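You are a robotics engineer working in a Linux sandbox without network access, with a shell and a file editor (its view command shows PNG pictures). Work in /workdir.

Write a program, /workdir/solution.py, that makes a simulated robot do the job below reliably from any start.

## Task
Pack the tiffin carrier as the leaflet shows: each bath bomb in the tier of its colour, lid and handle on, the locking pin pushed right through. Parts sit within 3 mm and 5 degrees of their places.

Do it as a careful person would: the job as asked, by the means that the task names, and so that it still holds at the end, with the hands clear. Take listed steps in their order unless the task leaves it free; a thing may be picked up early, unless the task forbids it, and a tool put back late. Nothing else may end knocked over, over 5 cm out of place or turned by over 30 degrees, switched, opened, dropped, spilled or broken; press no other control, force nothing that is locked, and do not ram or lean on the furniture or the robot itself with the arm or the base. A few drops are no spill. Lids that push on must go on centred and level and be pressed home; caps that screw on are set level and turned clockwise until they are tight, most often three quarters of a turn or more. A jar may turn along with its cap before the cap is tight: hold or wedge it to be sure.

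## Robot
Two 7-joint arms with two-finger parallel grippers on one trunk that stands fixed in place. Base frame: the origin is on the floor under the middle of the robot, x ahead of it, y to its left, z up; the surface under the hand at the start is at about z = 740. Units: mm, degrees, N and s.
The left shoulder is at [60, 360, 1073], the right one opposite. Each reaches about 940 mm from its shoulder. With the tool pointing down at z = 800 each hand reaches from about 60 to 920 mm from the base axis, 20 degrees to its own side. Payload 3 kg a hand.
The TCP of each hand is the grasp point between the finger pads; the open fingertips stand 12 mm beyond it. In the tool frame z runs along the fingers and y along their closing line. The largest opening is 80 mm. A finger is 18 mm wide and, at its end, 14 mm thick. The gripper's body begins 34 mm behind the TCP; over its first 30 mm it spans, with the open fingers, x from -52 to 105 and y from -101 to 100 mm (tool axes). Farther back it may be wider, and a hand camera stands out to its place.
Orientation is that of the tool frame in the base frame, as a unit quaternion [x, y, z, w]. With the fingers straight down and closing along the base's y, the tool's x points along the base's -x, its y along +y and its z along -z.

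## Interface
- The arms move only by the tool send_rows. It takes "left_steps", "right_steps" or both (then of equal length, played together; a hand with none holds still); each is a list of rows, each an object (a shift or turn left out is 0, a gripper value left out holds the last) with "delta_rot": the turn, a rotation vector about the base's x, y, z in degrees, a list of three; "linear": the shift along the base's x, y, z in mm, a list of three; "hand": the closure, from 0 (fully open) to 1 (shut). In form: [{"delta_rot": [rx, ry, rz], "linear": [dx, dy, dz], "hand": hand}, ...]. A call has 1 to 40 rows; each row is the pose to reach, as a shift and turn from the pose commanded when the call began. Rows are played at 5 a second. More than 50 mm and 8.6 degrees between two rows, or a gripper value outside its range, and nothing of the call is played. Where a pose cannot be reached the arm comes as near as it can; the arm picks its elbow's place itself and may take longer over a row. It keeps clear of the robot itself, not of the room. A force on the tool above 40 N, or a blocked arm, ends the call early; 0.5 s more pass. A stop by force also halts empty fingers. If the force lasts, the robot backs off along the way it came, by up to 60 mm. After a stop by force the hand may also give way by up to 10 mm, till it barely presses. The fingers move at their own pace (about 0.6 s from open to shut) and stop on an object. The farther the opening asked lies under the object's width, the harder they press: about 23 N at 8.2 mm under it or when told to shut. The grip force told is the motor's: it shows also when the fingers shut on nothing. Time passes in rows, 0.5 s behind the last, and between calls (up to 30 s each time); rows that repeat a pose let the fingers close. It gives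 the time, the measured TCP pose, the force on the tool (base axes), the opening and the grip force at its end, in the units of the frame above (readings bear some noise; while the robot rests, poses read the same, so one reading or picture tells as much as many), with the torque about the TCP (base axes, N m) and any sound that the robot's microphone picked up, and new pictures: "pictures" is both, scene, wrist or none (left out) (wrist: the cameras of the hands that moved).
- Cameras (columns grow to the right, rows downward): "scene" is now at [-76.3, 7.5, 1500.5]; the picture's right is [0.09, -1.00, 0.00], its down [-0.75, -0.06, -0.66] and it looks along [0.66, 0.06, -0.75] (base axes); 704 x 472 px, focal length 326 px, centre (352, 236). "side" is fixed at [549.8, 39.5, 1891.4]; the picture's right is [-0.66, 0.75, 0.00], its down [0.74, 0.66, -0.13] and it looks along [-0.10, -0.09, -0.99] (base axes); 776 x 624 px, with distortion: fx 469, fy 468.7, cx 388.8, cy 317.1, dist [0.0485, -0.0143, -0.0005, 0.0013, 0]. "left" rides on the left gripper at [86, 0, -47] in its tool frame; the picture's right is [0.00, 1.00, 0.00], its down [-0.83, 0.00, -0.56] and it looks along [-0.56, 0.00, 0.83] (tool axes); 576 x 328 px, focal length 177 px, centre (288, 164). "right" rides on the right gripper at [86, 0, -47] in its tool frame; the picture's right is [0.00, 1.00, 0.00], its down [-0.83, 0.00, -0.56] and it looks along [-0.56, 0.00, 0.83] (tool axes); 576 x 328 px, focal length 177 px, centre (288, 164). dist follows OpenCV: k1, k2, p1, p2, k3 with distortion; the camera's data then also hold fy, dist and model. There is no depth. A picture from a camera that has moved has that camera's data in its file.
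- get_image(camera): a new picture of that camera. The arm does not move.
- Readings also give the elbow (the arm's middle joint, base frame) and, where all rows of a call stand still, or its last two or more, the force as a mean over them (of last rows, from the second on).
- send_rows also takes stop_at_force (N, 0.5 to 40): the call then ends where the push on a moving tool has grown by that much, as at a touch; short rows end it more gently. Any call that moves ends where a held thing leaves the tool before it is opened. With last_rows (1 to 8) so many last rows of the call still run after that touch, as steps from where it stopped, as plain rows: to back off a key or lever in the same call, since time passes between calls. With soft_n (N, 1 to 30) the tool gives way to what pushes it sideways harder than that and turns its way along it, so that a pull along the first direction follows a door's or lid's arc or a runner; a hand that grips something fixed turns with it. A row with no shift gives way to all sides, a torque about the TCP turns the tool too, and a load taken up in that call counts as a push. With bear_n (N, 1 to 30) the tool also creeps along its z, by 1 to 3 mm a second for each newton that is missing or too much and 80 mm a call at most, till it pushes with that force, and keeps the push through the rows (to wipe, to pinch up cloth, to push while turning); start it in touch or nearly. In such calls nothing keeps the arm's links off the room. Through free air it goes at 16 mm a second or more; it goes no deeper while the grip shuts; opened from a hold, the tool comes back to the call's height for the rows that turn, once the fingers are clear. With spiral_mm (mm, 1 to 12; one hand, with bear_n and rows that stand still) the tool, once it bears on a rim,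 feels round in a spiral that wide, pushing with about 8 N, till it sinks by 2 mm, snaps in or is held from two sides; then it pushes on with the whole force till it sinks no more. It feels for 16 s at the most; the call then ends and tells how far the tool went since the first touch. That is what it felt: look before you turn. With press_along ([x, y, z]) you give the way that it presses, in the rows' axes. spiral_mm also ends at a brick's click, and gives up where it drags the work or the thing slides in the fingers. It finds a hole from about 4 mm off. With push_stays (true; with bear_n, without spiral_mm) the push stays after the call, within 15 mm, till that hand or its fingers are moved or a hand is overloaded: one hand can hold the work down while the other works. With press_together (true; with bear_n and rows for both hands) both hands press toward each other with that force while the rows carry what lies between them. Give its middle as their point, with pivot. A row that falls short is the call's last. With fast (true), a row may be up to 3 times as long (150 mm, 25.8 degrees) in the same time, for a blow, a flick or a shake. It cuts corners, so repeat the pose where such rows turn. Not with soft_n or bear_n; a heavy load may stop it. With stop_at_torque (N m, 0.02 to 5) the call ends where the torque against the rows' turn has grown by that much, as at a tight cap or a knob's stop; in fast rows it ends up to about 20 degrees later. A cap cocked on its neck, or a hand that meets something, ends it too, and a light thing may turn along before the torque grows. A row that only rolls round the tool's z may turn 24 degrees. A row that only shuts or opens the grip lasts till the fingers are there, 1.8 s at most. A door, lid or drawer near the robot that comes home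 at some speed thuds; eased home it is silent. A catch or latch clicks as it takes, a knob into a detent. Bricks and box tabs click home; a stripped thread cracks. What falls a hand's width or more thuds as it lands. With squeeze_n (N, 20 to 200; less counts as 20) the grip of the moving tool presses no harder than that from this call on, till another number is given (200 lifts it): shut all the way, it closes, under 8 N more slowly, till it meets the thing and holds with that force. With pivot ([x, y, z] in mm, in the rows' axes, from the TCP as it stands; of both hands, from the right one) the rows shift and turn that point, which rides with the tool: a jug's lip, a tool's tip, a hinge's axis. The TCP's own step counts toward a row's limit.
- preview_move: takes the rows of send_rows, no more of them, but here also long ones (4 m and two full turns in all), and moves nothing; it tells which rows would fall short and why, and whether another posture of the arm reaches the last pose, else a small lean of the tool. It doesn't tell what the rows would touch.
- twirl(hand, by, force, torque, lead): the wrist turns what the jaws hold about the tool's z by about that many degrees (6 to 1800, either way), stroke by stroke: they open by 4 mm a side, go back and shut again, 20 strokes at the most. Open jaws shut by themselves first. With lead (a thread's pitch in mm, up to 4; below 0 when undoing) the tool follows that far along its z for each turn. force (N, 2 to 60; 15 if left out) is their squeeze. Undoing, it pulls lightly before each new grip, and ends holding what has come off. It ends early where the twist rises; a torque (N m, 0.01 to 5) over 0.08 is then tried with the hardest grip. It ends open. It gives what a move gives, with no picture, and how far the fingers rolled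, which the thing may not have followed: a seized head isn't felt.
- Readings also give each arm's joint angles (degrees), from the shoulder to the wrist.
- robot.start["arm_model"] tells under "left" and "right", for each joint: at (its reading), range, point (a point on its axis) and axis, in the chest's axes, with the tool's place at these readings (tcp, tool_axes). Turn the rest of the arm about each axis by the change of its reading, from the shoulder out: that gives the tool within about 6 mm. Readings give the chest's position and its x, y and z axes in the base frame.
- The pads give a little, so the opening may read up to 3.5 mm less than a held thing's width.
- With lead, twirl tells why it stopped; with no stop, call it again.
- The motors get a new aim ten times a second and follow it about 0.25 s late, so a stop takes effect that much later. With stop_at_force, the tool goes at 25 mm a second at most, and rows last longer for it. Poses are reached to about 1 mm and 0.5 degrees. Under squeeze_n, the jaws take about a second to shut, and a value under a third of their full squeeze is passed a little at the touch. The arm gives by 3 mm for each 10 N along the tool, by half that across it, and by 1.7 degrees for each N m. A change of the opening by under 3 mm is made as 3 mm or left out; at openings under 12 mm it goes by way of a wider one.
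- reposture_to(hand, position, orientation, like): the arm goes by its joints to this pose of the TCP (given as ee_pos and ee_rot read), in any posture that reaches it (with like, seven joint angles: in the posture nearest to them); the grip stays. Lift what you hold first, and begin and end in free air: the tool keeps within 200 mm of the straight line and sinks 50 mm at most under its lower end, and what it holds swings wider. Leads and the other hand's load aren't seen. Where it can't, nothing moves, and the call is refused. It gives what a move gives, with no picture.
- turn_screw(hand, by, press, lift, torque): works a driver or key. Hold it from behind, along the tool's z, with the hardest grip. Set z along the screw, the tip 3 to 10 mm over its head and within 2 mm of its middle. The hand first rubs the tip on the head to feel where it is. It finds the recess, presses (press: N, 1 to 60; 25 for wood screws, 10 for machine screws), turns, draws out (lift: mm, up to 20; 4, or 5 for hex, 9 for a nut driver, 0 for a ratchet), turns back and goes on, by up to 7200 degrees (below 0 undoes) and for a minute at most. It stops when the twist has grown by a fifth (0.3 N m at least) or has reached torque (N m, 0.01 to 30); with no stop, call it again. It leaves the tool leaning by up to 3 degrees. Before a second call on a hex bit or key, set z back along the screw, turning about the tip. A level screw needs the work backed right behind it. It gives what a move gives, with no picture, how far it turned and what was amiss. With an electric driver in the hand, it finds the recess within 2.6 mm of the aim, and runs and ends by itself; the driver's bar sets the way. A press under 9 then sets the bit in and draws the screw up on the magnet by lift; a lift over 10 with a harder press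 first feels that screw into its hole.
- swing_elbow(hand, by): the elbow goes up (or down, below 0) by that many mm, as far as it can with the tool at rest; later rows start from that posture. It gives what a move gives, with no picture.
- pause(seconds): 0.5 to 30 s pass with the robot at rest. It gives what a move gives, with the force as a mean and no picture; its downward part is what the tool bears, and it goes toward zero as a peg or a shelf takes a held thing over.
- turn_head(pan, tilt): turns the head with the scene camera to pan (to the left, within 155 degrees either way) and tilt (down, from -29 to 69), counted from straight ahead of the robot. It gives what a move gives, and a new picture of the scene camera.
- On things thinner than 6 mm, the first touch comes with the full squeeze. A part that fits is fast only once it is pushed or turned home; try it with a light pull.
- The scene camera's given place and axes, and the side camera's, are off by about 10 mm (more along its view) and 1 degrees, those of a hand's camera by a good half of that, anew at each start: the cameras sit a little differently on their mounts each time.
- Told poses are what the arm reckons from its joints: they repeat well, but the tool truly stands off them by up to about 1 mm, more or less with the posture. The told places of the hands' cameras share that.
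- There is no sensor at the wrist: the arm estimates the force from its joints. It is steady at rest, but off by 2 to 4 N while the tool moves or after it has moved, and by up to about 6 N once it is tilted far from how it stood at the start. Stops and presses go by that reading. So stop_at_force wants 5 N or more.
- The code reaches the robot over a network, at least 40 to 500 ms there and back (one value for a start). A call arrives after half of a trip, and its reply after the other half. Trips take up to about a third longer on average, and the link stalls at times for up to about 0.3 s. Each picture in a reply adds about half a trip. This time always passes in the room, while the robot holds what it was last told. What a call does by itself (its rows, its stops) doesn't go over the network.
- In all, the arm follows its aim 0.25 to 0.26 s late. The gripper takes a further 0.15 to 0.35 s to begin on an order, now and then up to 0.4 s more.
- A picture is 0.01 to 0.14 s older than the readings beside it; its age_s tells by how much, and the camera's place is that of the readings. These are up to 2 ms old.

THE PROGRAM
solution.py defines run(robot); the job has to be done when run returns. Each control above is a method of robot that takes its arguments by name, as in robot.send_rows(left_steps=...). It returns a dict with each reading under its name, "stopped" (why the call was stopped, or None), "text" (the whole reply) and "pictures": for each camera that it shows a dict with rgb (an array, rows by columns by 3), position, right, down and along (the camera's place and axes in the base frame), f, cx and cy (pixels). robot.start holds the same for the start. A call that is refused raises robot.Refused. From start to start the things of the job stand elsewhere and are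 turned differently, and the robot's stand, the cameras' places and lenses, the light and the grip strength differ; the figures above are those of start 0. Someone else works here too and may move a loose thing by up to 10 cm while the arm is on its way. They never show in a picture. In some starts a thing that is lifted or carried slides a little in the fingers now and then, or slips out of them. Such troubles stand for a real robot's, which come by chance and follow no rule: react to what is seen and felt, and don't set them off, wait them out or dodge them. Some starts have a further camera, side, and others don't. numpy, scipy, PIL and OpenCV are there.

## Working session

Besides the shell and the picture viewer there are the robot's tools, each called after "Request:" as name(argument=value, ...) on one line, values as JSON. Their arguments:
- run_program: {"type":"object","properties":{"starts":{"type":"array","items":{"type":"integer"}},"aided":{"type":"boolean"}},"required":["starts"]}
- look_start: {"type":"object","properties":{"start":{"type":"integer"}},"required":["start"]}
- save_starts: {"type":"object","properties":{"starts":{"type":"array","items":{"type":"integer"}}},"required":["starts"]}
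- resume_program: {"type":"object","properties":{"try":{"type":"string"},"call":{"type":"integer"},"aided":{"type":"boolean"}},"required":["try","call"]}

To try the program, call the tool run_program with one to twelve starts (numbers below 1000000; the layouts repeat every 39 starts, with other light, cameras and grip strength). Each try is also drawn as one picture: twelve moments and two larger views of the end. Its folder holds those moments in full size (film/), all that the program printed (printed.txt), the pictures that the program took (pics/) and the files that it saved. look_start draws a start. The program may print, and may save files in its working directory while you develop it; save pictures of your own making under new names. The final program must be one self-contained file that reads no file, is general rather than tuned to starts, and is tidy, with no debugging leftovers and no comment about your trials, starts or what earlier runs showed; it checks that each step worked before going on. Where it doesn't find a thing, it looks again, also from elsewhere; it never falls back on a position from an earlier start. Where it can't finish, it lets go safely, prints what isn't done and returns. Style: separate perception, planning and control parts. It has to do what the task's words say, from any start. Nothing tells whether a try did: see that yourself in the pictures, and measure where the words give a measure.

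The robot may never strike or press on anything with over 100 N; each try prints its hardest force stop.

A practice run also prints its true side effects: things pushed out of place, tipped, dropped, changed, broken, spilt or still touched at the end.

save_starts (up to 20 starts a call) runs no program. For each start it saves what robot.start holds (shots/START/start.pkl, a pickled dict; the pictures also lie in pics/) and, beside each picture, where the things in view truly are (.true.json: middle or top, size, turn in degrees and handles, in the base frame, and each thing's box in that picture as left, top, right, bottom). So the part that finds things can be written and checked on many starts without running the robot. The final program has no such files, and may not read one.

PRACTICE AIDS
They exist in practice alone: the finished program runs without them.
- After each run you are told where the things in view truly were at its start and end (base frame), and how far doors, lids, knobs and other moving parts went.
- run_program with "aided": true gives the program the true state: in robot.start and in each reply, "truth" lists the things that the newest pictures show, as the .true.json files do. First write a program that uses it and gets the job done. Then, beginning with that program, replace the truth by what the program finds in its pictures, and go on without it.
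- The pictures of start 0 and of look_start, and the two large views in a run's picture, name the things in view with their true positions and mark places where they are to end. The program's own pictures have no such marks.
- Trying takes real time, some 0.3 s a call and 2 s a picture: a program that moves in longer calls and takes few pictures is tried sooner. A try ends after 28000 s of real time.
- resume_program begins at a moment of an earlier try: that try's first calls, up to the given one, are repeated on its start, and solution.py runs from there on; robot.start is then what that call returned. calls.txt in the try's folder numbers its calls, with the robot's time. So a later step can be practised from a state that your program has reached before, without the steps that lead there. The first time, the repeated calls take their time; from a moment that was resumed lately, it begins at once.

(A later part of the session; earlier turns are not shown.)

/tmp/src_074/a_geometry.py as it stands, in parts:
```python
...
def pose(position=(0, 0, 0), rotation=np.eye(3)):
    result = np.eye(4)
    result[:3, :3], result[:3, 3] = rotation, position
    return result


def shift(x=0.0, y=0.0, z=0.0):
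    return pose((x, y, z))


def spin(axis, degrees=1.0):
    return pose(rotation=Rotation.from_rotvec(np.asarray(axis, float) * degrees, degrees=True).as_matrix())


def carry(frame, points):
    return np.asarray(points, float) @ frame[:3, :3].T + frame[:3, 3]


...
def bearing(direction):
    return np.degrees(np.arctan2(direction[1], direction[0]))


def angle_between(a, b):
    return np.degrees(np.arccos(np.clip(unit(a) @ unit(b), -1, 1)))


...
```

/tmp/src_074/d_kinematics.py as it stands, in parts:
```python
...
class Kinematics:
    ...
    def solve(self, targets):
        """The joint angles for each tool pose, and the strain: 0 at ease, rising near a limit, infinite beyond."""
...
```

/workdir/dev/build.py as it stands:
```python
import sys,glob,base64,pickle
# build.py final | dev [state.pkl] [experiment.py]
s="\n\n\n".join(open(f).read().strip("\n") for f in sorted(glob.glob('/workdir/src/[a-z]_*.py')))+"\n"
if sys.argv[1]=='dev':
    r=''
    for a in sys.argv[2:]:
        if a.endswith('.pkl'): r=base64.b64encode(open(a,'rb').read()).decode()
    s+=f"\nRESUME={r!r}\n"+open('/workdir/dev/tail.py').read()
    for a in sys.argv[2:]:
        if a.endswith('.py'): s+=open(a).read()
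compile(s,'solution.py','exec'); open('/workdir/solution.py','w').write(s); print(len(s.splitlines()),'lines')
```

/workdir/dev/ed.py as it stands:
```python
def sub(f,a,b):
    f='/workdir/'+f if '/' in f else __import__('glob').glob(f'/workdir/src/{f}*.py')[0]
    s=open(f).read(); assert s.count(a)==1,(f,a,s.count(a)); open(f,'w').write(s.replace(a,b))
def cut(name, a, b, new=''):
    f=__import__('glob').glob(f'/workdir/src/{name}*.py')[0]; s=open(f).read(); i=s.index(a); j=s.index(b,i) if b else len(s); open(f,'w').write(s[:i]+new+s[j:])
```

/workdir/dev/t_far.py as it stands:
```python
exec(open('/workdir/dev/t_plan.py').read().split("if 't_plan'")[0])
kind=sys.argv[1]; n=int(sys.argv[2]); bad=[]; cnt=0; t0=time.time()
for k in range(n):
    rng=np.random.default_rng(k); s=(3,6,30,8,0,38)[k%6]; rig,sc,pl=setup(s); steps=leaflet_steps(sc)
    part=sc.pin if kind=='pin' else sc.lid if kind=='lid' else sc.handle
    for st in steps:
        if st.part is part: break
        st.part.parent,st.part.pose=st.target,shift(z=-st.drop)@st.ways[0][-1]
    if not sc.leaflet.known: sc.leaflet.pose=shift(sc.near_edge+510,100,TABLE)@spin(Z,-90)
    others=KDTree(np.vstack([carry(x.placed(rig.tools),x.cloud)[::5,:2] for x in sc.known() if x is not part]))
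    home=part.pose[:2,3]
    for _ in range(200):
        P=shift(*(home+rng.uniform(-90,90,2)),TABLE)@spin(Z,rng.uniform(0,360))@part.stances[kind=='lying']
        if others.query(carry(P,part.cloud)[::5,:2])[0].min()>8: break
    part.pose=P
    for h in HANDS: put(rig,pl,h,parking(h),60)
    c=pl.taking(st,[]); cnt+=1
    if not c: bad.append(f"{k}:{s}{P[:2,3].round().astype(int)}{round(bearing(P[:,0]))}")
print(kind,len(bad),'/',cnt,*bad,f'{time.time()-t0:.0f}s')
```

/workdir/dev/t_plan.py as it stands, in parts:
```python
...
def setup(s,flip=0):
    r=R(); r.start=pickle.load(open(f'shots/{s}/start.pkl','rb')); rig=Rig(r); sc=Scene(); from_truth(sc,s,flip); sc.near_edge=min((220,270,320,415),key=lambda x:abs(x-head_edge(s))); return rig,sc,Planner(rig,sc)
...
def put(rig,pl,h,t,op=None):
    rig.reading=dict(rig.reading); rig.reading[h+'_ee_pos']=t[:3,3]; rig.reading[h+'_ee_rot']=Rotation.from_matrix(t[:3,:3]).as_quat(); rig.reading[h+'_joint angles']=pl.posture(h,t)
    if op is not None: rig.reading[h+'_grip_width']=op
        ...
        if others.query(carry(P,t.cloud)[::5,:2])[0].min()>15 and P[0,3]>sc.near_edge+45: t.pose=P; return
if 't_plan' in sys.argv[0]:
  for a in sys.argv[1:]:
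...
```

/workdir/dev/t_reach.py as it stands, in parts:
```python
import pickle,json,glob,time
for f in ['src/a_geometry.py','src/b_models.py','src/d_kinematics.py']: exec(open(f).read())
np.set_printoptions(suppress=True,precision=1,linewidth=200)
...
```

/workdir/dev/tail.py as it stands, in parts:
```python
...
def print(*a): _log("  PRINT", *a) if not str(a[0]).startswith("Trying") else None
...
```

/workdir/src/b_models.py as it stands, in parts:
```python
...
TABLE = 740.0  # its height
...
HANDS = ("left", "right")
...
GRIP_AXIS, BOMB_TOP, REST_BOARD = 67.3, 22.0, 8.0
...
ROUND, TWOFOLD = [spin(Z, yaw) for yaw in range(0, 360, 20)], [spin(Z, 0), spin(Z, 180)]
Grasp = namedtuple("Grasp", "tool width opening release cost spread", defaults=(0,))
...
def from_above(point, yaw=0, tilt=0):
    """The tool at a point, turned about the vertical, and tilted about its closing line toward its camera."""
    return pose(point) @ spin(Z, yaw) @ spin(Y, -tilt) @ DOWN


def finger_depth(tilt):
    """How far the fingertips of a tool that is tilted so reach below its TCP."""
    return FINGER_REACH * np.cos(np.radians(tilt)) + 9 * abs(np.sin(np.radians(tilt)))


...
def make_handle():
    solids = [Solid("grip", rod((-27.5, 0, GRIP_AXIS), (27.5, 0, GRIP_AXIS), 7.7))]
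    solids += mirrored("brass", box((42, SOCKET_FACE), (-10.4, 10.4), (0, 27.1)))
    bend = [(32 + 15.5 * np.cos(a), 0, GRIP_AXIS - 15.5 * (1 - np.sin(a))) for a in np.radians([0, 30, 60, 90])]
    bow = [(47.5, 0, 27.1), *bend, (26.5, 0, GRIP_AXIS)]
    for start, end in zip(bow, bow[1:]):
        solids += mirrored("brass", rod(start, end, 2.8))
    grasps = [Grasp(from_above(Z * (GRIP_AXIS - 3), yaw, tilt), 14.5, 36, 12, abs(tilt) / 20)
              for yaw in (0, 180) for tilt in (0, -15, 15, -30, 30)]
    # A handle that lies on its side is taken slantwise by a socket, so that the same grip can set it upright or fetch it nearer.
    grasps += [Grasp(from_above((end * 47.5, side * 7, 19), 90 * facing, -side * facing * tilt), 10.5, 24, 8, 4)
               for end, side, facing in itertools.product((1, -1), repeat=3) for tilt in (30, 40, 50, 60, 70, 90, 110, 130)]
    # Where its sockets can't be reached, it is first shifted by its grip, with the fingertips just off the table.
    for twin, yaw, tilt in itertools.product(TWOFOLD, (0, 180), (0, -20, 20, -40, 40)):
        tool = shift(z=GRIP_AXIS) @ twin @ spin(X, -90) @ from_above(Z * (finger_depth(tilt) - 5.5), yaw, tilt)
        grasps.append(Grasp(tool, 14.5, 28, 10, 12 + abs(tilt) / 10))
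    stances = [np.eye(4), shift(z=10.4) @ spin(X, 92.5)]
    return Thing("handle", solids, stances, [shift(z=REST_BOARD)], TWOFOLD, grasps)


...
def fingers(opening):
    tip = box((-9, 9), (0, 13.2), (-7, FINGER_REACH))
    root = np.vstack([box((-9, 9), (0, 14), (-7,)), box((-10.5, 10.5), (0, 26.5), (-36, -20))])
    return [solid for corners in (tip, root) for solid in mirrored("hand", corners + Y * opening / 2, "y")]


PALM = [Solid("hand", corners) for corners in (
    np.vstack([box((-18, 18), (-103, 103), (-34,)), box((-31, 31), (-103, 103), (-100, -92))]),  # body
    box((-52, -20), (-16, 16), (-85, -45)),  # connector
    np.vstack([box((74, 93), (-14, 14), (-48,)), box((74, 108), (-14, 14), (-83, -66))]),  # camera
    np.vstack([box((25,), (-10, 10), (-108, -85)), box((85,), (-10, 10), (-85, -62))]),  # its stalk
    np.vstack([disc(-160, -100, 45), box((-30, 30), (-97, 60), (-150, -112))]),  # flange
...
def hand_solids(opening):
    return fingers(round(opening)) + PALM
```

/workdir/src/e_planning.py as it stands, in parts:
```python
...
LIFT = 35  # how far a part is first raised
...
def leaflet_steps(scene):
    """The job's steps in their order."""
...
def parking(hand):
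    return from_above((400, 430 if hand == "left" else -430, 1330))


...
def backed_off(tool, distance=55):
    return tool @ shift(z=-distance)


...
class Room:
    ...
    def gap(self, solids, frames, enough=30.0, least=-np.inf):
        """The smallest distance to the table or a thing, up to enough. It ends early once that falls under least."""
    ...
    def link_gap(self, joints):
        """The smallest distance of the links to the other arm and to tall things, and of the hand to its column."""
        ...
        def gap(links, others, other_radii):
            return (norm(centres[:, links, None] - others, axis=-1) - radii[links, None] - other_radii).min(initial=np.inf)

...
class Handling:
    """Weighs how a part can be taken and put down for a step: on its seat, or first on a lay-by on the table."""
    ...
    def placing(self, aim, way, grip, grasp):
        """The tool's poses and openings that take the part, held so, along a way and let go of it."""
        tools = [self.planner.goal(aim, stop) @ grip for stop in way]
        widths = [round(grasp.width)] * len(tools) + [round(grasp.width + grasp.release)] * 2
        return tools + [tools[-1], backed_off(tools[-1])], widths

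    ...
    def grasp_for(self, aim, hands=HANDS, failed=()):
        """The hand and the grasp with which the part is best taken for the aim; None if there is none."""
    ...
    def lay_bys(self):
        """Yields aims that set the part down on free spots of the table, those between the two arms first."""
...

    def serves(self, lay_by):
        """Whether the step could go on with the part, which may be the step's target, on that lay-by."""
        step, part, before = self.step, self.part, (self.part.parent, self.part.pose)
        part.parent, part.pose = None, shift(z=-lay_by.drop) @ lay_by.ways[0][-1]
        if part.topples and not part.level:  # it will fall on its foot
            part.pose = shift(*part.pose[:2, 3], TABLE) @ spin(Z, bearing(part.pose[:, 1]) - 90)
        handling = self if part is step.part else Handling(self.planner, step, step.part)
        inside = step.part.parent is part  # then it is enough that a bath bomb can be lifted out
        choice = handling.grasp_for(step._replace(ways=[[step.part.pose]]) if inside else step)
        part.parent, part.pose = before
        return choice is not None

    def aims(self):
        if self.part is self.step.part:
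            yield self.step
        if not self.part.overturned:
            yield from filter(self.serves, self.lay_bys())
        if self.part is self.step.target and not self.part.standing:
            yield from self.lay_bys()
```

```bash
cd /workdir && cat > dev/t_far2.py <<'EOF'
exec(open('/workdir/dev/t_plan.py').read().split("if 't_plan'")[0])
def case(s,x,y,yaw,kind):
    rig,sc,pl=setup(s); steps=leaflet_steps(sc); part=sc.handle
    for st in steps:
        if st.part is part: break
        st.part.parent,st.part.pose=st.target,shift(z=-st.drop)@st.ways[0][-1]
    lk=sc.leaflet.known
    if not lk: sc.leaflet.pose=shift(sc.near_edge+510,100,TABLE)@spin(Z,-90)
    part.pose=shift(x,y,TABLE)@spin(Z,yaw)@part.stances[kind]
    for h in HANDS: put(rig,pl,h,parking(h),60)
    return rig,sc,pl,st,part
if 't_far2' in sys.argv[0]:
  for s,x,y,yaw,kind in [(30,848,10,-27,1),(6,823,20,52,1),(30,822,91,152,1),(30,803,149,115,1),(6,887,3,-68,1),(30,894,36,-107,1),(30,762,149,-110,1),(30,776,62,123,1),(30,858,139,14,1),(30,748,115,-36,1),(30,853,36,-148,1),(6,887,3,-68,0),(30,776,62,123,0),(30,874,69,85,0)]:
    rig,sc,pl,st,part=case(s,x,y,yaw,kind)
    print(s,x,y,yaw,kind,'frame',sc.frame.pose[:2,3].round(),'leaf',sc.leaflet.pose[:2,3].round(),round(bearing(sc.leaflet.pose[:,0])),'rest',sc.rest.pose[:2,3].round(),sc.near_edge)
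    H=Handling(pl,st,part); why=Counter()
    for g in part.grasps:
        tool=part.pose@g.tool
        if not(tool[2,2]<-0.4 and min(carry(tool, solid.corners)[:, 2].min() for solid in hand_solids(g.opening)) > TABLE): continue
        for h in HANDS:
            room=H.rooms[h]; T=np.array([tool,backed_off(tool),shift(z=LIFT)@tool]); j,strain=room.kinematics.solve(T)
            if not np.isfinite(strain).all(): why[round(g.cost)//6,'reach']+=1; continue
            gaps=np.array([[room.gap(fingers(round(g.opening)),[t]),room.gap(PALM,[t])-3,room.link_gap(q)-5] for t,q in zip(T,j)]).min(0)
            why[round(g.cost)//6,'ok' if gaps.min()>0 else ('fing','palm','link')[gaps.argmin()]]+=1
    print('   ',dict(why))
EOF
python dev/t_far2.py; cat src/d_kinematics.py
```

```text
30 848 10 -27 1 frame [643.  31.] leaf [925. 100.] -90 rest [775. -74.] 415
    {(0, 'reach'): 40, (0, 'link'): 4, (2, 'reach'): 12, (2, 'link'): 4}
6 823 20 52 1 frame [741. 162.] leaf [925. 100.] -90 rest [709. -86.] 415
    {(0, 'reach'): 41, (0, 'link'): 2, (0, 'palm'): 1, (2, 'reach'): 16}
30 822 91 152 1 frame [643.  31.] leaf [925. 100.] -90 rest [775. -74.] 415
    {(0, 'reach'): 37, (0, 'ok'): 2, (0, 'link'): 5, (2, 'reach'): 15, (2, 'link'): 1}
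30 803 149 115 1 frame [643.  31.] leaf [925. 100.] -90 rest [775. -74.] 415
    {(0, 'reach'): 36, (0, 'ok'): 3, (0, 'link'): 5, (2, 'reach'): 15, (2, 'palm'): 1}
6 887 3 -68 1 frame [741. 162.] leaf [925. 100.] -90 rest [709. -86.] 415
    {(0, 'reach'): 40, (0, 'link'): 4, (2, 'reach'): 15, (2, 'link'): 1}
30 894 36 -107 1 frame [643.  31.] leaf [925. 100.] -90 rest [775. -74.] 415
    {(0, 'reach'): 39, (0, 'link'): 5, (2, 'reach'): 16}
30 762 149 -110 1 frame [643.  31.] leaf [925. 100.] -90 rest [775. -74.] 415
    {(0, 'palm'): 7, (0, 'link'): 9, (0, 'reach'): 22, (0, 'ok'): 6, (2, 'ok'): 4, (2, 'reach'): 8, (2, 'link'): 3, (2, 'palm'): 1}
30 776 62 123 1 frame [643.  31.] leaf [925. 100.] -90 rest [775. -74.] 415
    {(0, 'reach'): 36, (0, 'link'): 8, (2, 'reach'): 14, (2, 'ok'): 1, (2, 'link'): 1}
30 858 139 14 1 frame [643.  31.] leaf [925. 100.] -90 rest [775. -74.] 415
    {(0, 'reach'): 42, (0, 'ok'): 2, (2, 'reach'): 15, (2, 'link'): 1}
30 748 115 -36 1 frame [643.  31.] leaf [925. 100.] -90 rest [775. -74.] 415
    {(0, 'link'): 22, (0, 'reach'): 18, (0, 'ok'): 3, (0, 'palm'): 1, (2, 'link'): 11, (2, 'reach'): 4, (2, 'palm'): 1}
30 853 36 -148 1 frame [643.  31.] leaf [925. 100.] -90 rest [775. -74.] 415
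    {(0, 'link'): 3, (0, 'reach'): 41, (2, 'reach'): 13, (2, 'link'): 3}
6 887 3 -68 0 frame [741. 162.] leaf [925. 100.] -90 rest [709. -86.] 415
    {(0, 'reach'): 51, (0, 'link'): 1}
30 776 62 123 0 frame [643.  31.] leaf [925. 100.] -90 rest [775. -74.] 415
    {(0, 'reach'): 33, (0, 'palm'): 3, (0, 'link'): 16}
30 874 69 85 0 frame [643.  31.] leaf [925. 100.] -90 rest [775. -74.] 415
    {(0, 'reach'): 46, (0, 'link'): 6}
# ======================================================================================
# Planning
# ======================================================================================

class Kinematics:
    """One arm's geometry. Of the postures that reach a pose it takes the one with the least twist in the arm."""

    TWISTS = np.array([0, 0, 2, 0, 1, 0]) * 1e-3
    COLUMN, MOVING, FOREARM, HAND = slice(0, 6), slice(6, None), slice(13, 20), slice(20, None)  # of the spheres

    def __init__(self, model, chest):
        self.readings, self.ranges = np.array(model["at"]), np.array(model["range"])
        self.points, self.axes = carry(chest, model["point"]), unit(model["axis"]) @ chest[:3, :3].T
        self.tool = chest @ pose(model["tcp"], Rotation.from_matrix(np.transpose(model["tool_axes"])).as_matrix())
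        # Short of the stops, of a stretched elbow and of a flipped wrist. Close to its shoulder the arm gains
        # a little beyond the elbow's stop by twisting the forearm, as far as that isn't twisted already.
        self.usable = np.clip(self.ranges + ((0, 0), (0, 0), (0, 0), (0, 5), (0, 0), (10, 0), (10, -10)),
                              np.array([-130, -80, -70, 38, -100, -90, -360])[:, None],
                              np.array([130, 85, 70, 180, 100, 150, 360])[:, None])
        self.doubtful = []  # poses of which the real arm fell short

    def forward(self, joints):
        """For each row of joint angles: the tool's pose, and each joint's place and axis."""
        turn, offset = np.tile(np.eye(3), (len(joints), 1, 1)), np.zeros((len(joints), 3))
        points, axes = [], []
        for point, axis, change in zip(self.points, self.axes, (joints - self.readings).T):
            points.append(turn @ point + offset)
            axes.append(turn @ axis)
            turn = turn @ Rotation.from_rotvec(np.outer(change, axis), degrees=True).as_matrix()
            offset = points[-1] - turn @ point
        frames = np.tile(np.eye(4), (len(joints), 1, 1))
        frames[:, :3, :3], frames[:, :3, 3] = turn, offset
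        return frames @ self.tool, np.stack(points, 1), np.stack(axes, 1)

    def solve(self, targets):
        """The joint angles for each tool pose, and the strain: 0 at ease, rising near a limit, infinite beyond."""
        targets = np.array(targets)
        joints = np.tile([0.0, 15, 0, 105, 0, 60, 0], (len(targets), 1))
        joints[:, 0] = bearing((targets[:, :3, 3] - self.points[0]).T) * self.axes[0, 2]
        for _ in range(20):
            tools, points, axes = self.forward(joints)
            error = np.hstack([targets[:, :3, 3] - tools[:, :3, 3], 200 * (targets[:, :3, 2] - tools[:, :3, 2])])
            slopes = np.radians(np.dstack([np.cross(axes, tools[:, None, :3, 3] - points),
                                           200 * np.cross(axes, tools[:, None, :3, 2])]))[:, :6]
            stiffness = slopes @ slopes.transpose(0, 2, 1) + np.diag(self.TWISTS + 1e-3)
            step = np.linalg.solve(stiffness, slopes @ error[..., None] - (self.TWISTS * joints[:, :6])[..., None])[..., 0]
            joints[:, :6] += step / np.maximum(1, np.abs(step).max(1, keepdims=True) / 20)
        have, want = tools[:, :3, 0], targets[:, :3, 0]
        roll = np.degrees(np.arctan2((np.cross(have, want) * axes[:, 6]).sum(1), (have * want).sum(1)))
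        joints[:, 6] = wrap(roll - self.ranges[6].mean()) + self.ranges[6].mean()
        margins = np.minimum(joints - self.usable[:, 0], self.usable[:, 1] - joints)
        margins[:, 3] = np.minimum(margins[:, 3], self.usable[3, 1] - joints[:, 3] - np.abs(joints[:, 4]) / 12)
        strain = np.clip(1 - margins / (30, 25, 40, 22, 50, 20, 35), 0, 1) ** 2 @ (4, 4, 4, 12, 4, 4, 4)
        return joints, np.where((norm(error, axis=1) < 1) & (margins > 0).all(1), strain, np.inf)

    def doubts(self, targets):
        """For each tool pose, a cost if the real arm has fallen short of it; infinite if it has done so twice."""
        misses = sum(norm((targets - doubt)[:, :3] * (100, 100, 100, 1), axis=(1, 2)) < 25 for doubt in self.doubtful)
        return np.where(misses > 1, np.inf, 20 * misses)

    def elbow_height(self, joints):
        return self.forward(joints[None])[1][0, 3, 2]

    def spheres(self, joints):
        """Balls around the column, the upper arm, the forearm, the wrist and the hand, as centres and radii."""
        tools, points, axes = self.forward(np.atleast_2d(joints))
        shoulder, elbow, wrist = points[:, 0], points[:, 3], points[:, 4]
        centres = [shoulder - Z * drop for drop in (280, 190, 100)]
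        centres += [shoulder + axes[:, 1] * side for side in (-60, 0, 60)]
        centres += [shoulder + (elbow - shoulder) * t for t in (0.33, 0.66)]
        centres += [elbow + axes[:, 3] * side for side in (-30, 0, 30)]
        # Toward the wrist the forearm swings out to the robot's middle.
        forearm = [(0.2, 0, 72), (0.4, 25, 68), (0.6, 70, 50), (0.8, 82, 48), (1, 80, 54), (1, 25, 58), (1, -25, 56)]
        inward = axes[:, 5] * -np.sign(self.points[0, 1])
        centres += [elbow + (wrist - elbow) * t + inward * side for t, side, _ in forearm]
        centres += [(wrist + tools[:, :3] @ (0, 0, -220, 1)) / 2 + inward * side for side in (20, -20)]
        hand = [(0, 0, -255, 55), (0, 0, -195, 55), (0, 0, -130, 55), (0, -65, -130, 42), (0, 0, -65, 55),
                (0, 72, -65, 46), (0, -72, -65, 46), (88, 0, -66, 30), (0, 28, -10, 34), (0, -28, -10, 34)]
        centres += [tools[:, :3] @ (*ball[:3], 1) for ball in hand]
        return np.stack(centres, 1), np.array([85] * 11 + [ball[2] for ball in forearm] + [58] * 2 + [ball[3] for ball in hand])
```

```bash
cd /workdir && cat > dev/t_far3.py <<'EOF'
exec(open('/workdir/dev/t_far2.py').read().split("if 't_far2'")[0])
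for s,x,y,yaw,kind in [(30,848,10,-27,1),(6,823,20,52,1),(30,822,91,152,1),(30,803,149,115,1),(6,887,3,-68,1),(30,894,36,-107,1),(30,762,149,-110,1),(30,776,62,123,1),(30,858,139,14,1),(30,748,115,-36,1),(30,853,36,-148,1),(6,887,3,-68,0),(30,776,62,123,0),(30,874,69,85,0)]:
    rig,sc,pl,st,part=case(s,x,y,yaw,kind)
    if x==848: print(pl.kinematics['left'].ranges, pl.kinematics['left'].usable)
    G=[]
    for twin, yw, tilt in itertools.product(TWOFOLD, (0, 180), range(-60,61,10)):
        G.append((f'g{tilt}',Grasp(shift(z=GRIP_AXIS) @ twin @ spin(X, -90) @ from_above(Z * (finger_depth(tilt) - 5.5), yw, tilt),14.5,28,10,0)))
    for end, side, facing in itertools.product((1, -1), repeat=3):
        for tilt in range(30,151,10): G.append((f's{tilt}',Grasp(from_above((end * 47.5, side * 7, 19), 90 * facing, -side * facing * tilt), 10.5, 24, 8, 4)))
    for yw in (0,180):
        for tilt in range(-60,61,15):
            for roll in (0,-15,15,-30,30): G.append((f't{tilt}/{roll}',Grasp(shift(z=GRIP_AXIS)@spin(X,roll)@from_above(Z*-3, yw, tilt),14.5,36,12,0)))
    H=Handling(pl,st,part); res=[]
    for n,g in G:
        tool=part.pose@g.tool
        if not(tool[2,2]<-0.4 and min(carry(tool, solid.corners)[:, 2].min() for solid in hand_solids(g.opening)) > TABLE): continue
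        for h in HANDS:
            room=H.rooms[h]; room.kinematics.usable[3,0]=20; T=np.array([tool,backed_off(tool),shift(z=LIFT)@tool]); j,strain=room.kinematics.solve(T)
            if not np.isfinite(strain).all(): continue
            gaps=np.array([[room.gap(fingers(round(g.opening)),[t]),room.gap(PALM,[t])-3,room.link_gap(q)-5] for t,q in zip(T,j)]).min(0)
            if gaps[:2].min()>0 and gaps[2]>-25: res.append((min(gaps[2],j[:,3].min()-38),f"{n}{h[0]} e{j[:,3].min():.0f} l{gaps[2]:.0f}"))
    print(s,x,y,yaw,kind,[r[1] for r in sorted(res)[::-1][:6]])
EOF
python dev/t_far3.py
```

```text
[[-164.  164.]
 [ -99.   99.]
 [-164.  164.]
 [   6.  174.]
 [-164.  164.]
 [ -33.  179.]
 [-209.  119.]] [[-130.  130.]
 [ -80.   85.]
 [ -70.   70.]
 [  38.  179.]
 [-100.  100.]
 [ -23.  150.]
 [-199.  109.]]
30 848 10 -27 1 []
6 823 20 52 1 ['s120r e48 l31', 's120r e48 l31', 's110r e38 l42', 's110r e38 l42', 's110l e41 l-18', 's110l e41 l-18']
30 822 91 152 1 ['s80l e57 l17', 's80l e57 l17', 's70l e49 l47', 's70l e49 l47', 'g10l e42 l2', 'g-10l e42 l2']
30 803 149 115 1 ['s90l e62 l25', 's90l e62 l25', 's130l e90 l1', 's120l e87 l-5', 's120l e87 l-5', 's80l e33 l50']
6 887 3 -68 1 []
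30 894 36 -107 1 []
30 762 149 -110 1 ['g-30l e93 l54', 'g30l e93 l54', 'g-40l e89 l87', 'g-50l e83 l121', 's60l e103 l33', 's60l e103 l33']
30 776 62 123 1 ['g-50l e71 l23', 's80l e54 l8', 's80l e54 l8', 'g-40l e69 l3', 'g20l e56 l-3', 'g30l e64 l-5']
30 858 139 14 1 ['s140l e68 l63', 's130l e67 l36', 's120l e64 l16', 's120l e64 l16', 's110l e59 l3', 's100l e50 l-1']
30 748 115 -36 1 ['s130l e73 l48', 's140l e62 l80', 's120l e81 l18', 's110l e45 l15', 's110l e45 l15', 's100l e54 l-6']
30 853 36 -148 1 ['g0l e35 l-18', 'g0l e35 l-18']
6 887 3 -68 0 []
30 776 62 123 0 ['t30/30l e67 l53', 't45/-30r e44 l20', 't-45/-30r e44 l20', 't15/30l e35 l70', 't-30/-15r e34 l10', 't30/-15r e34 l10']
30 874 69 85 0 ['t30/-30l e54 l16', 't-30/-30l e54 l16', 't45/-30l e45 l58', 't-45/-30l e45 l58', 't-15/-30l e56 l-21', 't15/-30l e56 l-21']
```

```bash
cd /workdir && cat > dev/t_far4.py <<'EOF'
exec(open('/workdir/dev/t_far2.py').read().split("if 't_far2'")[0])
for s,x,y,yaw,kind in [(30,822,91,152,1),(30,748,115,-36,1)]:
    rig,sc,pl,st,part=case(s,x,y,yaw,kind); H=Handling(pl,st,part); o=[]
    for lb in H.lay_bys():
        P=lb.ways[0][-1]; sv=H.serves(lb); c=H.grasp_for(lb)
        o.append(f"{P[0,3]:.0f},{P[1,3]:.0f},{bearing(P[:,0]):.0f},{'L' if P[2,2]<.5 else 'S'}:{'s' if sv else '-'}{'g' if c else '-'}")
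    print(*o)
EOF
python dev/t_far4.py
```

```text
505,-80,0,S:s- 505,-80,45,S:s- 505,-80,90,S:s- 505,-80,135,S:s- 505,-43,0,L:-g 478,-53,45,L:-- 468,-80,90,L:-g 478,-107,135,L:-g 565,-140,0,S:s- 565,-140,45,S:s- 565,-140,90,S:s- 565,-140,135,S:s- 565,-103,0,L:-- 538,-113,45,L:-- 528,-140,90,L:-- 538,-167,135,L:-g 505,0,0,S:s- 505,0,45,S:s- 505,0,90,S:s- 505,0,135,S:s- 505,37,0,L:-- 478,27,45,L:-- 468,0,90,L:-g 478,-27,135,L:-g 505,140,0,S:s- 505,140,45,S:s- 505,140,90,S:s- 505,140,135,S:s- 505,177,0,L:-- 478,167,45,L:-g 468,140,90,L:-g 478,113,135,L:-g 785,140,0,S:s- 785,140,45,S:s- 785,140,90,S:s- 785,140,135,S:s- 785,177,0,L:-- 758,167,45,L:-- 748,140,90,L:-- 758,113,135,L:-g 505,-180,0,S:s- 505,-180,45,S:s- 505,-180,90,S:s- 505,-180,135,S:s- 505,-143,0,L:-g 478,-153,45,L:-g 468,-180,90,L:-g 478,-207,135,L:-g 545,200,0,S:s- 545,200,45,S:s- 545,200,90,S:s- 545,200,135,S:s- 545,237,0,L:-g 518,227,45,L:-g 508,200,90,L:-g 518,173,135,L:-g 605,-200,0,S:s- 605,-200,45,S:s- 605,-200,90,S:s- 605,-200,135,S:s- 605,-163,0,L:-- 578,-173,45,L:-- 568,-200,90,L:-- 578,-227,135,L:-g
505,-80,0,S:s- 505,-80,45,S:s- 505,-80,90,S:s- 505,-80,135,S:s- 505,-43,0,L:-g 478,-53,45,L:-- 468,-80,90,L:-g 478,-107,135,L:-g 565,-140,0,S:s- 565,-140,45,S:s- 565,-140,90,S:s- 565,-140,135,S:s- 565,-103,0,L:-- 538,-113,45,L:-g 528,-140,90,L:-g 538,-167,135,L:-g 505,0,0,S:s- 505,0,45,S:s- 505,0,90,S:s- 505,0,135,S:s- 505,37,0,L:-g 478,27,45,L:-g 468,0,90,L:-g 478,-27,135,L:-g 505,140,0,S:s- 505,140,45,S:s- 505,140,90,S:s- 505,140,135,S:s- 505,177,0,L:-g 478,167,45,L:-g 468,140,90,L:-g 478,113,135,L:-g 785,140,0,S:s- 785,140,45,S:s- 785,140,90,S:s- 785,140,135,S:s- 785,177,0,L:-g 758,167,45,L:-g 748,140,90,L:-- 758,113,135,L:-- 505,-180,0,S:s- 505,-180,45,S:s- 505,-180,90,S:s- 505,-180,135,S:s- 505,-143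,0,L:-g 478,-153,45,L:-g 468,-180,90,L:-g 478,-207,135,L:-g 545,200,0,S:s- 545,200,45,S:s- 545,200,90,S:s- 545,200,135,S:s- 545,237,0,L:-g 518,227,45,L:-g 508,200,90,L:-g 518,173,135,L:-g 605,-200,0,S:s- 605,-200,45,S:s- 605,-200,90,S:s- 605,-200,135,S:s- 605,-163,0,L:-g 578,-173,45,L:-g 568,-200,90,L:-g 578,-227,135,L:-g
```

```bash
cd /workdir && python - <<'EOF'
exec(open('dev/ed.py').read())
sub('e_planning', '''    def serves(self, lay_by):
        """Whether the step could go on with the part, which may be the step's target, on that lay-by."""
        step, part, before = self.step, self.part, (self.part.parent, self.part.pose)
''', '''    def serves(self, lay_by, onward=None):
        """Whether the step, or a move onward, could follow with the part, which may be the step's target, on that lay-by."""
        step, part, before = onward or self.step, self.part, (self.part.parent, self.part.pose)
''')
sub('e_planning', '''        if not self.part.overturned:
            yield from filter(self.serves, self.lay_bys())
''', '''        useful = []
        for lay_by in () if self.part.overturned else filter(self.serves, self.lay_bys()):
            useful.append(lay_by)
            yield lay_by
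        if len(self.part.stances) > 1:  # one that can't be stood up from where it lies is first fetched nearer
            yield from (lay_by for lay_by in self.lay_bys() if any(self.serves(lay_by, onward) for onward in useful[:4]))
''')
sub('b_models', '''    # A handle that lies on its side is taken slantwise by a socket, so that the same grip can set it upright or fetch it nearer.
''', '''    grasps += [Grasp(shift(z=GRIP_AXIS) @ spin(X, roll) @ from_above(Z * -3, yaw, tilt), 14.5, 36, 12, 10 + abs(tilt) / 20)
               for roll in (-28, 28) for yaw in (0, 180) for tilt in (0, -20, 20, -35, 35)]
    # A handle that lies on its side is taken slantwise by a socket, so that the same grip can set it upright or fetch it nearer.
''')
sub('b_models', "(30, 40, 50, 60, 70, 90, 110, 130)]", "(30, 40, 50, 60, 70, 80, 90, 105, 120, 135)]")
EOF
python dev/build.py final; (time python dev/t_far.py lying 60) 2>&1 | tail -5 &
ls runs/074_start1005/pics | grep png | tail -75 | head -20; (time python dev/t_far.py standing 60) 2>&1 | tail -5; wait
```

```text
2056 lines
230_left.png
234_left.png
242_left.png
244_left.png
246_left.png
248_left.png
251_left.png
255_left.png
256_left.png
261_left.png
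263_left.png
268_left.png
272_left.png
274_left.png
280_left.png
283_left.png
285_left.png
289_left.png
295_left.png
297_left.png
standing 1 / 60 13:6[887   3]-68 143s

real	2m24.375s
user	2m8.209s
sys	0m0.514s
lying 12 / 60 2:30[822  91]152 8:30[803 149]115 13:6[887   3]-68 14:30[894  36]-107 18:3[842 -51]143 20:30[762 149]-110 26:30[776  62]123 32:30[773  74]136 38:30[858 139]14 44:30[748 115]-36 50:30[756  71]145 56:30[853  36]-148 499s

real	8m20.343s
user	7m44.076s
sys	0m0.868s
```

View /workdir/runs/074_start1005/film.png

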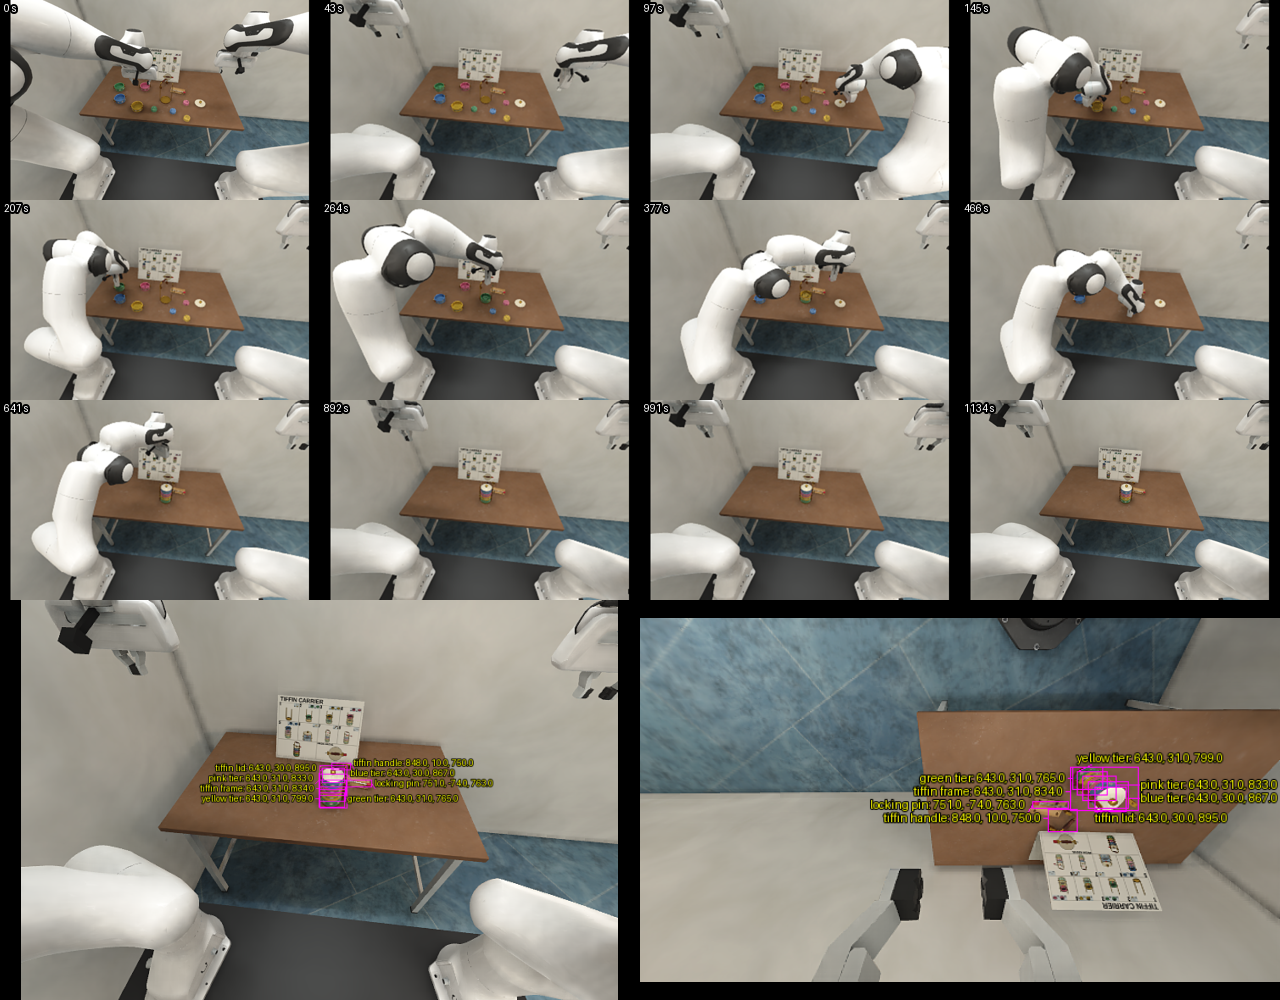

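```bash
cd /workdir && cat > dev/t_far4.py <<'EOF'
exec(open('/workdir/dev/t_far2.py').read().split("if 't_far2'")[0])
for s,x,y,yaw,kind in [(30,822,91,152,1)]:
    rig,sc,pl,st,part=case(s,x,y,yaw,kind); H=Handling(pl,st,part); o=[]
    L=list(H.lay_bys()); S=[l for l in L if l.ways[0][-1][2,2]>.5]
    for lb in L:
        P=lb.ways[0][-1]
        if P[2,2]>.5: continue
        t=time.time(); sv=''.join('s' if H.serves(lb,on) else '-' for on in S[:8]); c=H.grasp_for(lb)
        o.append(f"{P[0,3]:.0f},{P[1,3]:.0f},{bearing(P[:,0]):.0f}:{sv}{'g' if c else '-'}{time.time()-t:.1f}")
    print(*o)
    print([ (round(l.ways[0][-1][0,3]),round(l.ways[0][-1][1,3]),H.serves(l)) for l in S[:8]])
EOF
time python dev/t_far4.py
```

```text
505,-43,0:--------g3.0 478,-53,45:---------1.0 468,-80,90:--------g1.2 478,-107,135:--------g1.0 565,-103,0:--------g0.7 538,-113,45:---------0.8 528,-140,90:---------0.7 538,-167,135:--------g0.7 505,37,0:---------0.6 478,27,45:---------0.8 468,0,90:--------g0.8 478,-27,135:--------g0.9 505,177,0:--------g0.7 478,167,45:--------g0.7 468,140,90:--------g0.8 478,113,135:--------g0.6 785,177,0:---------0.3 758,167,45:---------0.3 748,140,90:--------g0.3 758,113,135:--------g0.3 505,-143,0:--------g0.8 478,-153,45:--------g1.4 468,-180,90:--------g0.9 478,-207,135:--------g1.2 545,237,0:--------g0.7 518,227,45:--------g1.0 508,200,90:--------g0.8 518,173,135:--------g0.7 605,-163,0:---------0.8 578,-173,45:---------1.0 568,-200,90:--------g1.1 578,-227,135:--------g0.9
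[(505, -80, True), (505, -80, True), (505, -80, True), (505, -80, True), (565, -140, True), (565, -140, True), (565, -140, True), (565, -140, True)]
real	0m31.630s
user	0m28.273s
sys	0m0.243s
```

```bash
cd /workdir && cat > dev/t_far5.py <<'EOF'
exec(open('/workdir/dev/t_far2.py').read().split("if 't_far2'")[0])
rig,sc,pl,st,part=case(30,822,91,152,1); H=Handling(pl,st,part)
L=list(H.lay_bys()); S=[l for l in L if l.ways[0][-1][2,2]>.5]; Y_=[l for l in L if l.ways[0][-1][2,2]<.5]
def rate(room,T,ops):
    j,strain=room.kinematics.solve(np.array(T))
    if not np.isfinite(strain).all(): return 'reach'
    gaps=np.array([[room.gap(fingers(round(o)),[t]),room.gap(PALM,[t])-3,room.link_gap(q)-5] for t,q,o in zip(T,j,ops)]).min(0)
    return 'ok' if gaps.min()>0 else ('fing','palm','link')[gaps.argmin()]+f"{gaps.min():.0f}"
for lb in Y_[:8:2]:
  part.pose=lb.ways[0][-1]; why=Counter(); w2=Counter()
  for g in part.grasps:
    tool=part.pose@g.tool
    if not(tool[2,2]<-0.4 and min(carry(tool, solid.corners)[:, 2].min() for solid in hand_solids(g.opening)) > TABLE): continue
    for h in HANDS:
        r=rate(H.rooms[h],[tool,backed_off(tool),shift(z=LIFT)@tool],[g.opening]*3); tilt=round(angle_between(g.tool[:3,2],-Z))
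        if g.cost==4: why[h[0],tilt,r[:5]]+=1
        if r=='ok' and g.cost==4:
            for on in S[:8]:
                for way in on.ways: w2[h[0],tilt,rate(H.rooms[h],*H.placing(on,way,g.tool,g))[:5]]+=1
  print(part.pose[:2,3].round(),[k for k in why if k[2]=='ok'],'\n   ',dict(w2))
EOF
time python dev/t_far5.py
```

```text
[505. -43.] [('r', 60, 'ok'), ('r', 70, 'ok'), ('r', 80, 'ok'), ('r', 90, 'ok'), ('l', 50, 'ok'), ('r', 50, 'ok'), ('l', 60, 'ok'), ('l', 70, 'ok'), ('l', 80, 'ok'), ('l', 90, 'ok'), ('r', 105, 'ok'), ('r', 120, 'ok'), ('r', 135, 'ok'), ('l', 105, 'ok'), ('l', 120, 'ok')] 
    {('r', 60, 'palm-'): 24, ('r', 60, 'reach'): 34, ('r', 60, 'link-'): 6, ('r', 70, 'palm-'): 21, ('r', 70, 'reach'): 26, ('r', 70, 'link-'): 1, ('r', 80, 'reach'): 29, ('r', 80, 'palm-'): 18, ('r', 80, 'link-'): 1, ('r', 90, 'reach'): 19, ('r', 90, 'palm-'): 13, ('l', 50, 'palm-'): 4, ('l', 50, 'reach'): 24, ('l', 50, 'link-'): 4, ('r', 50, 'reach'): 16, ('r', 50, 'palm-'): 11, ('r', 50, 'link-'): 5, ('l', 60, 'palm-'): 2, ('l', 60, 'reach'): 27, ('l', 60, 'link-'): 3, ('l', 70, 'palm-'): 2, ('l', 70, 'reach'): 27, ('l', 70, 'link-'): 3, ('l', 80, 'palm-'): 5, ('l', 80, 'reach'): 27, ('l', 90, 'palm-'): 4, ('l', 90, 'reach'): 28, ('r', 105, 'reach'): 12, ('r', 105, 'palm-'): 4, ('r', 120, 'reach'): 14, ('r', 120, 'palm-'): 2, ('r', 135, 'reach'): 16, ('l', 105, 'palm-'): 4, ('l', 105, 'reach'): 12, ('l', 120, 'reach'): 16}
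[468. -80.] [('l', 80, 'ok'), ('r', 80, 'ok'), ('l', 90, 'ok'), ('r', 90, 'ok'), ('l', 105, 'ok'), ('r', 105, 'ok'), ('l', 120, 'ok'), ('r', 120, 'ok'), ('l', 70, 'ok'), ('r', 70, 'ok'), ('l', 60, 'ok'), ('r', 60, 'ok'), ('l', 135, 'ok'), ('r', 50, 'ok')] 
    {('l', 80, 'link-'): 5, ('l', 80, 'reach'): 50, ('l', 80, 'palm-'): 9, ('r', 80, 'reach'): 39, ('r', 80, 'palm-'): 24, ('r', 80, 'link-'): 1, ('l', 90, 'palm-'): 8, ('l', 90, 'reach'): 54, ('l', 90, 'link-'): 2, ('r', 90, 'reach'): 42, ('r', 90, 'palm-'): 22, ('l', 105, 'palm-'): 15, ('l', 105, 'reach'): 49, ('r', 105, 'reach'): 48, ('r', 105, 'palm-'): 16, ('l', 120, 'reach'): 64, ('r', 120, 'reach'): 15, ('r', 120, 'palm-'): 1, ('l', 70, 'palm-'): 5, ('l', 70, 'reach'): 38, ('l', 70, 'link-'): 5, ('r', 70, 'reach'): 30, ('r', 70, 'palm-'): 18, ('l', 60, 'reach'): 25, ('l', 60, 'palm-'): 4, ('l', 60, 'link-'): 3, ('r', 60, 'palm-'): 12, ('r', 60, 'reach'): 16, ('r', 60, 'link-'): 4, ('l', 135, 'reach'): 16, ('r', 50, 'reach'): 8, ('r', 50, 'palm-'): 5, ('r', 50, 'link-'): 3}
[ 565. -103.] [('r', 60, 'ok'), ('r', 70, 'ok'), ('r', 80, 'ok'), ('r', 90, 'ok'), ('r', 105, 'ok'), ('r', 50, 'ok'), ('l', 80, 'ok'), ('l', 90, 'ok'), ('r', 120, 'ok'), ('l', 60, 'ok'), ('l', 70, 'ok'), ('l', 105, 'ok'), ('l', 120, 'ok')] 
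    {('r', 60, 'palm-'): 24, ('r', 60, 'reach'): 34, ('r', 60, 'link-'): 6, ('r', 70, 'palm-'): 26, ('r', 70, 'reach'): 37, ('r', 70, 'link-'): 1, ('r', 80, 'reach'): 39, ('r', 80, 'palm-'): 24, ('r', 80, 'link-'): 1, ('r', 90, 'reach'): 19, ('r', 90, 'palm-'): 13, ('r', 105, 'reach'): 23, ('r', 105, 'palm-'): 9, ('r', 50, 'reach'): 16, ('r', 50, 'palm-'): 11, ('r', 50, 'link-'): 5, ('l', 80, 'palm-'): 5, ('l', 80, 'reach'): 27, ('l', 90, 'palm-'): 4, ('l', 90, 'reach'): 28, ('r', 120, 'reach'): 14, ('r', 120, 'palm-'): 2, ('l', 60, 'reach'): 14, ('l', 60, 'palm-'): 1, ('l', 60, 'link-'): 1, ('l', 70, 'reach'): 14, ('l', 70, 'palm-'): 1, ('l', 70, 'link-'): 1, ('l', 105, 'palm-'): 4, ('l', 105, 'reach'): 12, ('l', 120, 'reach'): 16}
[ 528. -140.] [('l', 90, 'ok'), ('r', 90, 'ok'), ('l', 105, 'ok'), ('r', 105, 'ok'), ('l', 120, 'ok'), ('r', 120, 'ok'), ('l', 135, 'ok'), ('r', 60, 'ok'), ('r', 70, 'ok'), ('l', 80, 'ok'), ('r', 80, 'ok'), ('r', 50, 'ok')] 
    {('l', 90, 'palm-'): 8, ('l', 90, 'reach'): 54, ('l', 90, 'link-'): 2, ('r', 90, 'reach'): 42, ('r', 90, 'palm-'): 22, ('l', 105, 'palm-'): 15, ('l', 105, 'reach'): 49, ('r', 105, 'reach'): 48, ('r', 105, 'palm-'): 16, ('l', 120, 'reach'): 64, ('r', 120, 'reach'): 59, ('r', 120, 'palm-'): 5, ('l', 135, 'reach'): 32, ('r', 60, 'palm-'): 12, ('r', 60, 'reach'): 16, ('r', 60, 'link-'): 4, ('r', 70, 'palm-'): 13, ('r', 70, 'reach'): 19, ('l', 80, 'reach'): 26, ('l', 80, 'palm-'): 4, ('l', 80, 'link-'): 2, ('r', 80, 'palm-'): 14, ('r', 80, 'reach'): 18, ('r', 50, 'reach'): 8, ('r', 50, 'palm-'): 5, ('r', 50, 'link-'): 3}
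real	0m40.348s
user	0m36.877s
sys	0m0.153s
```

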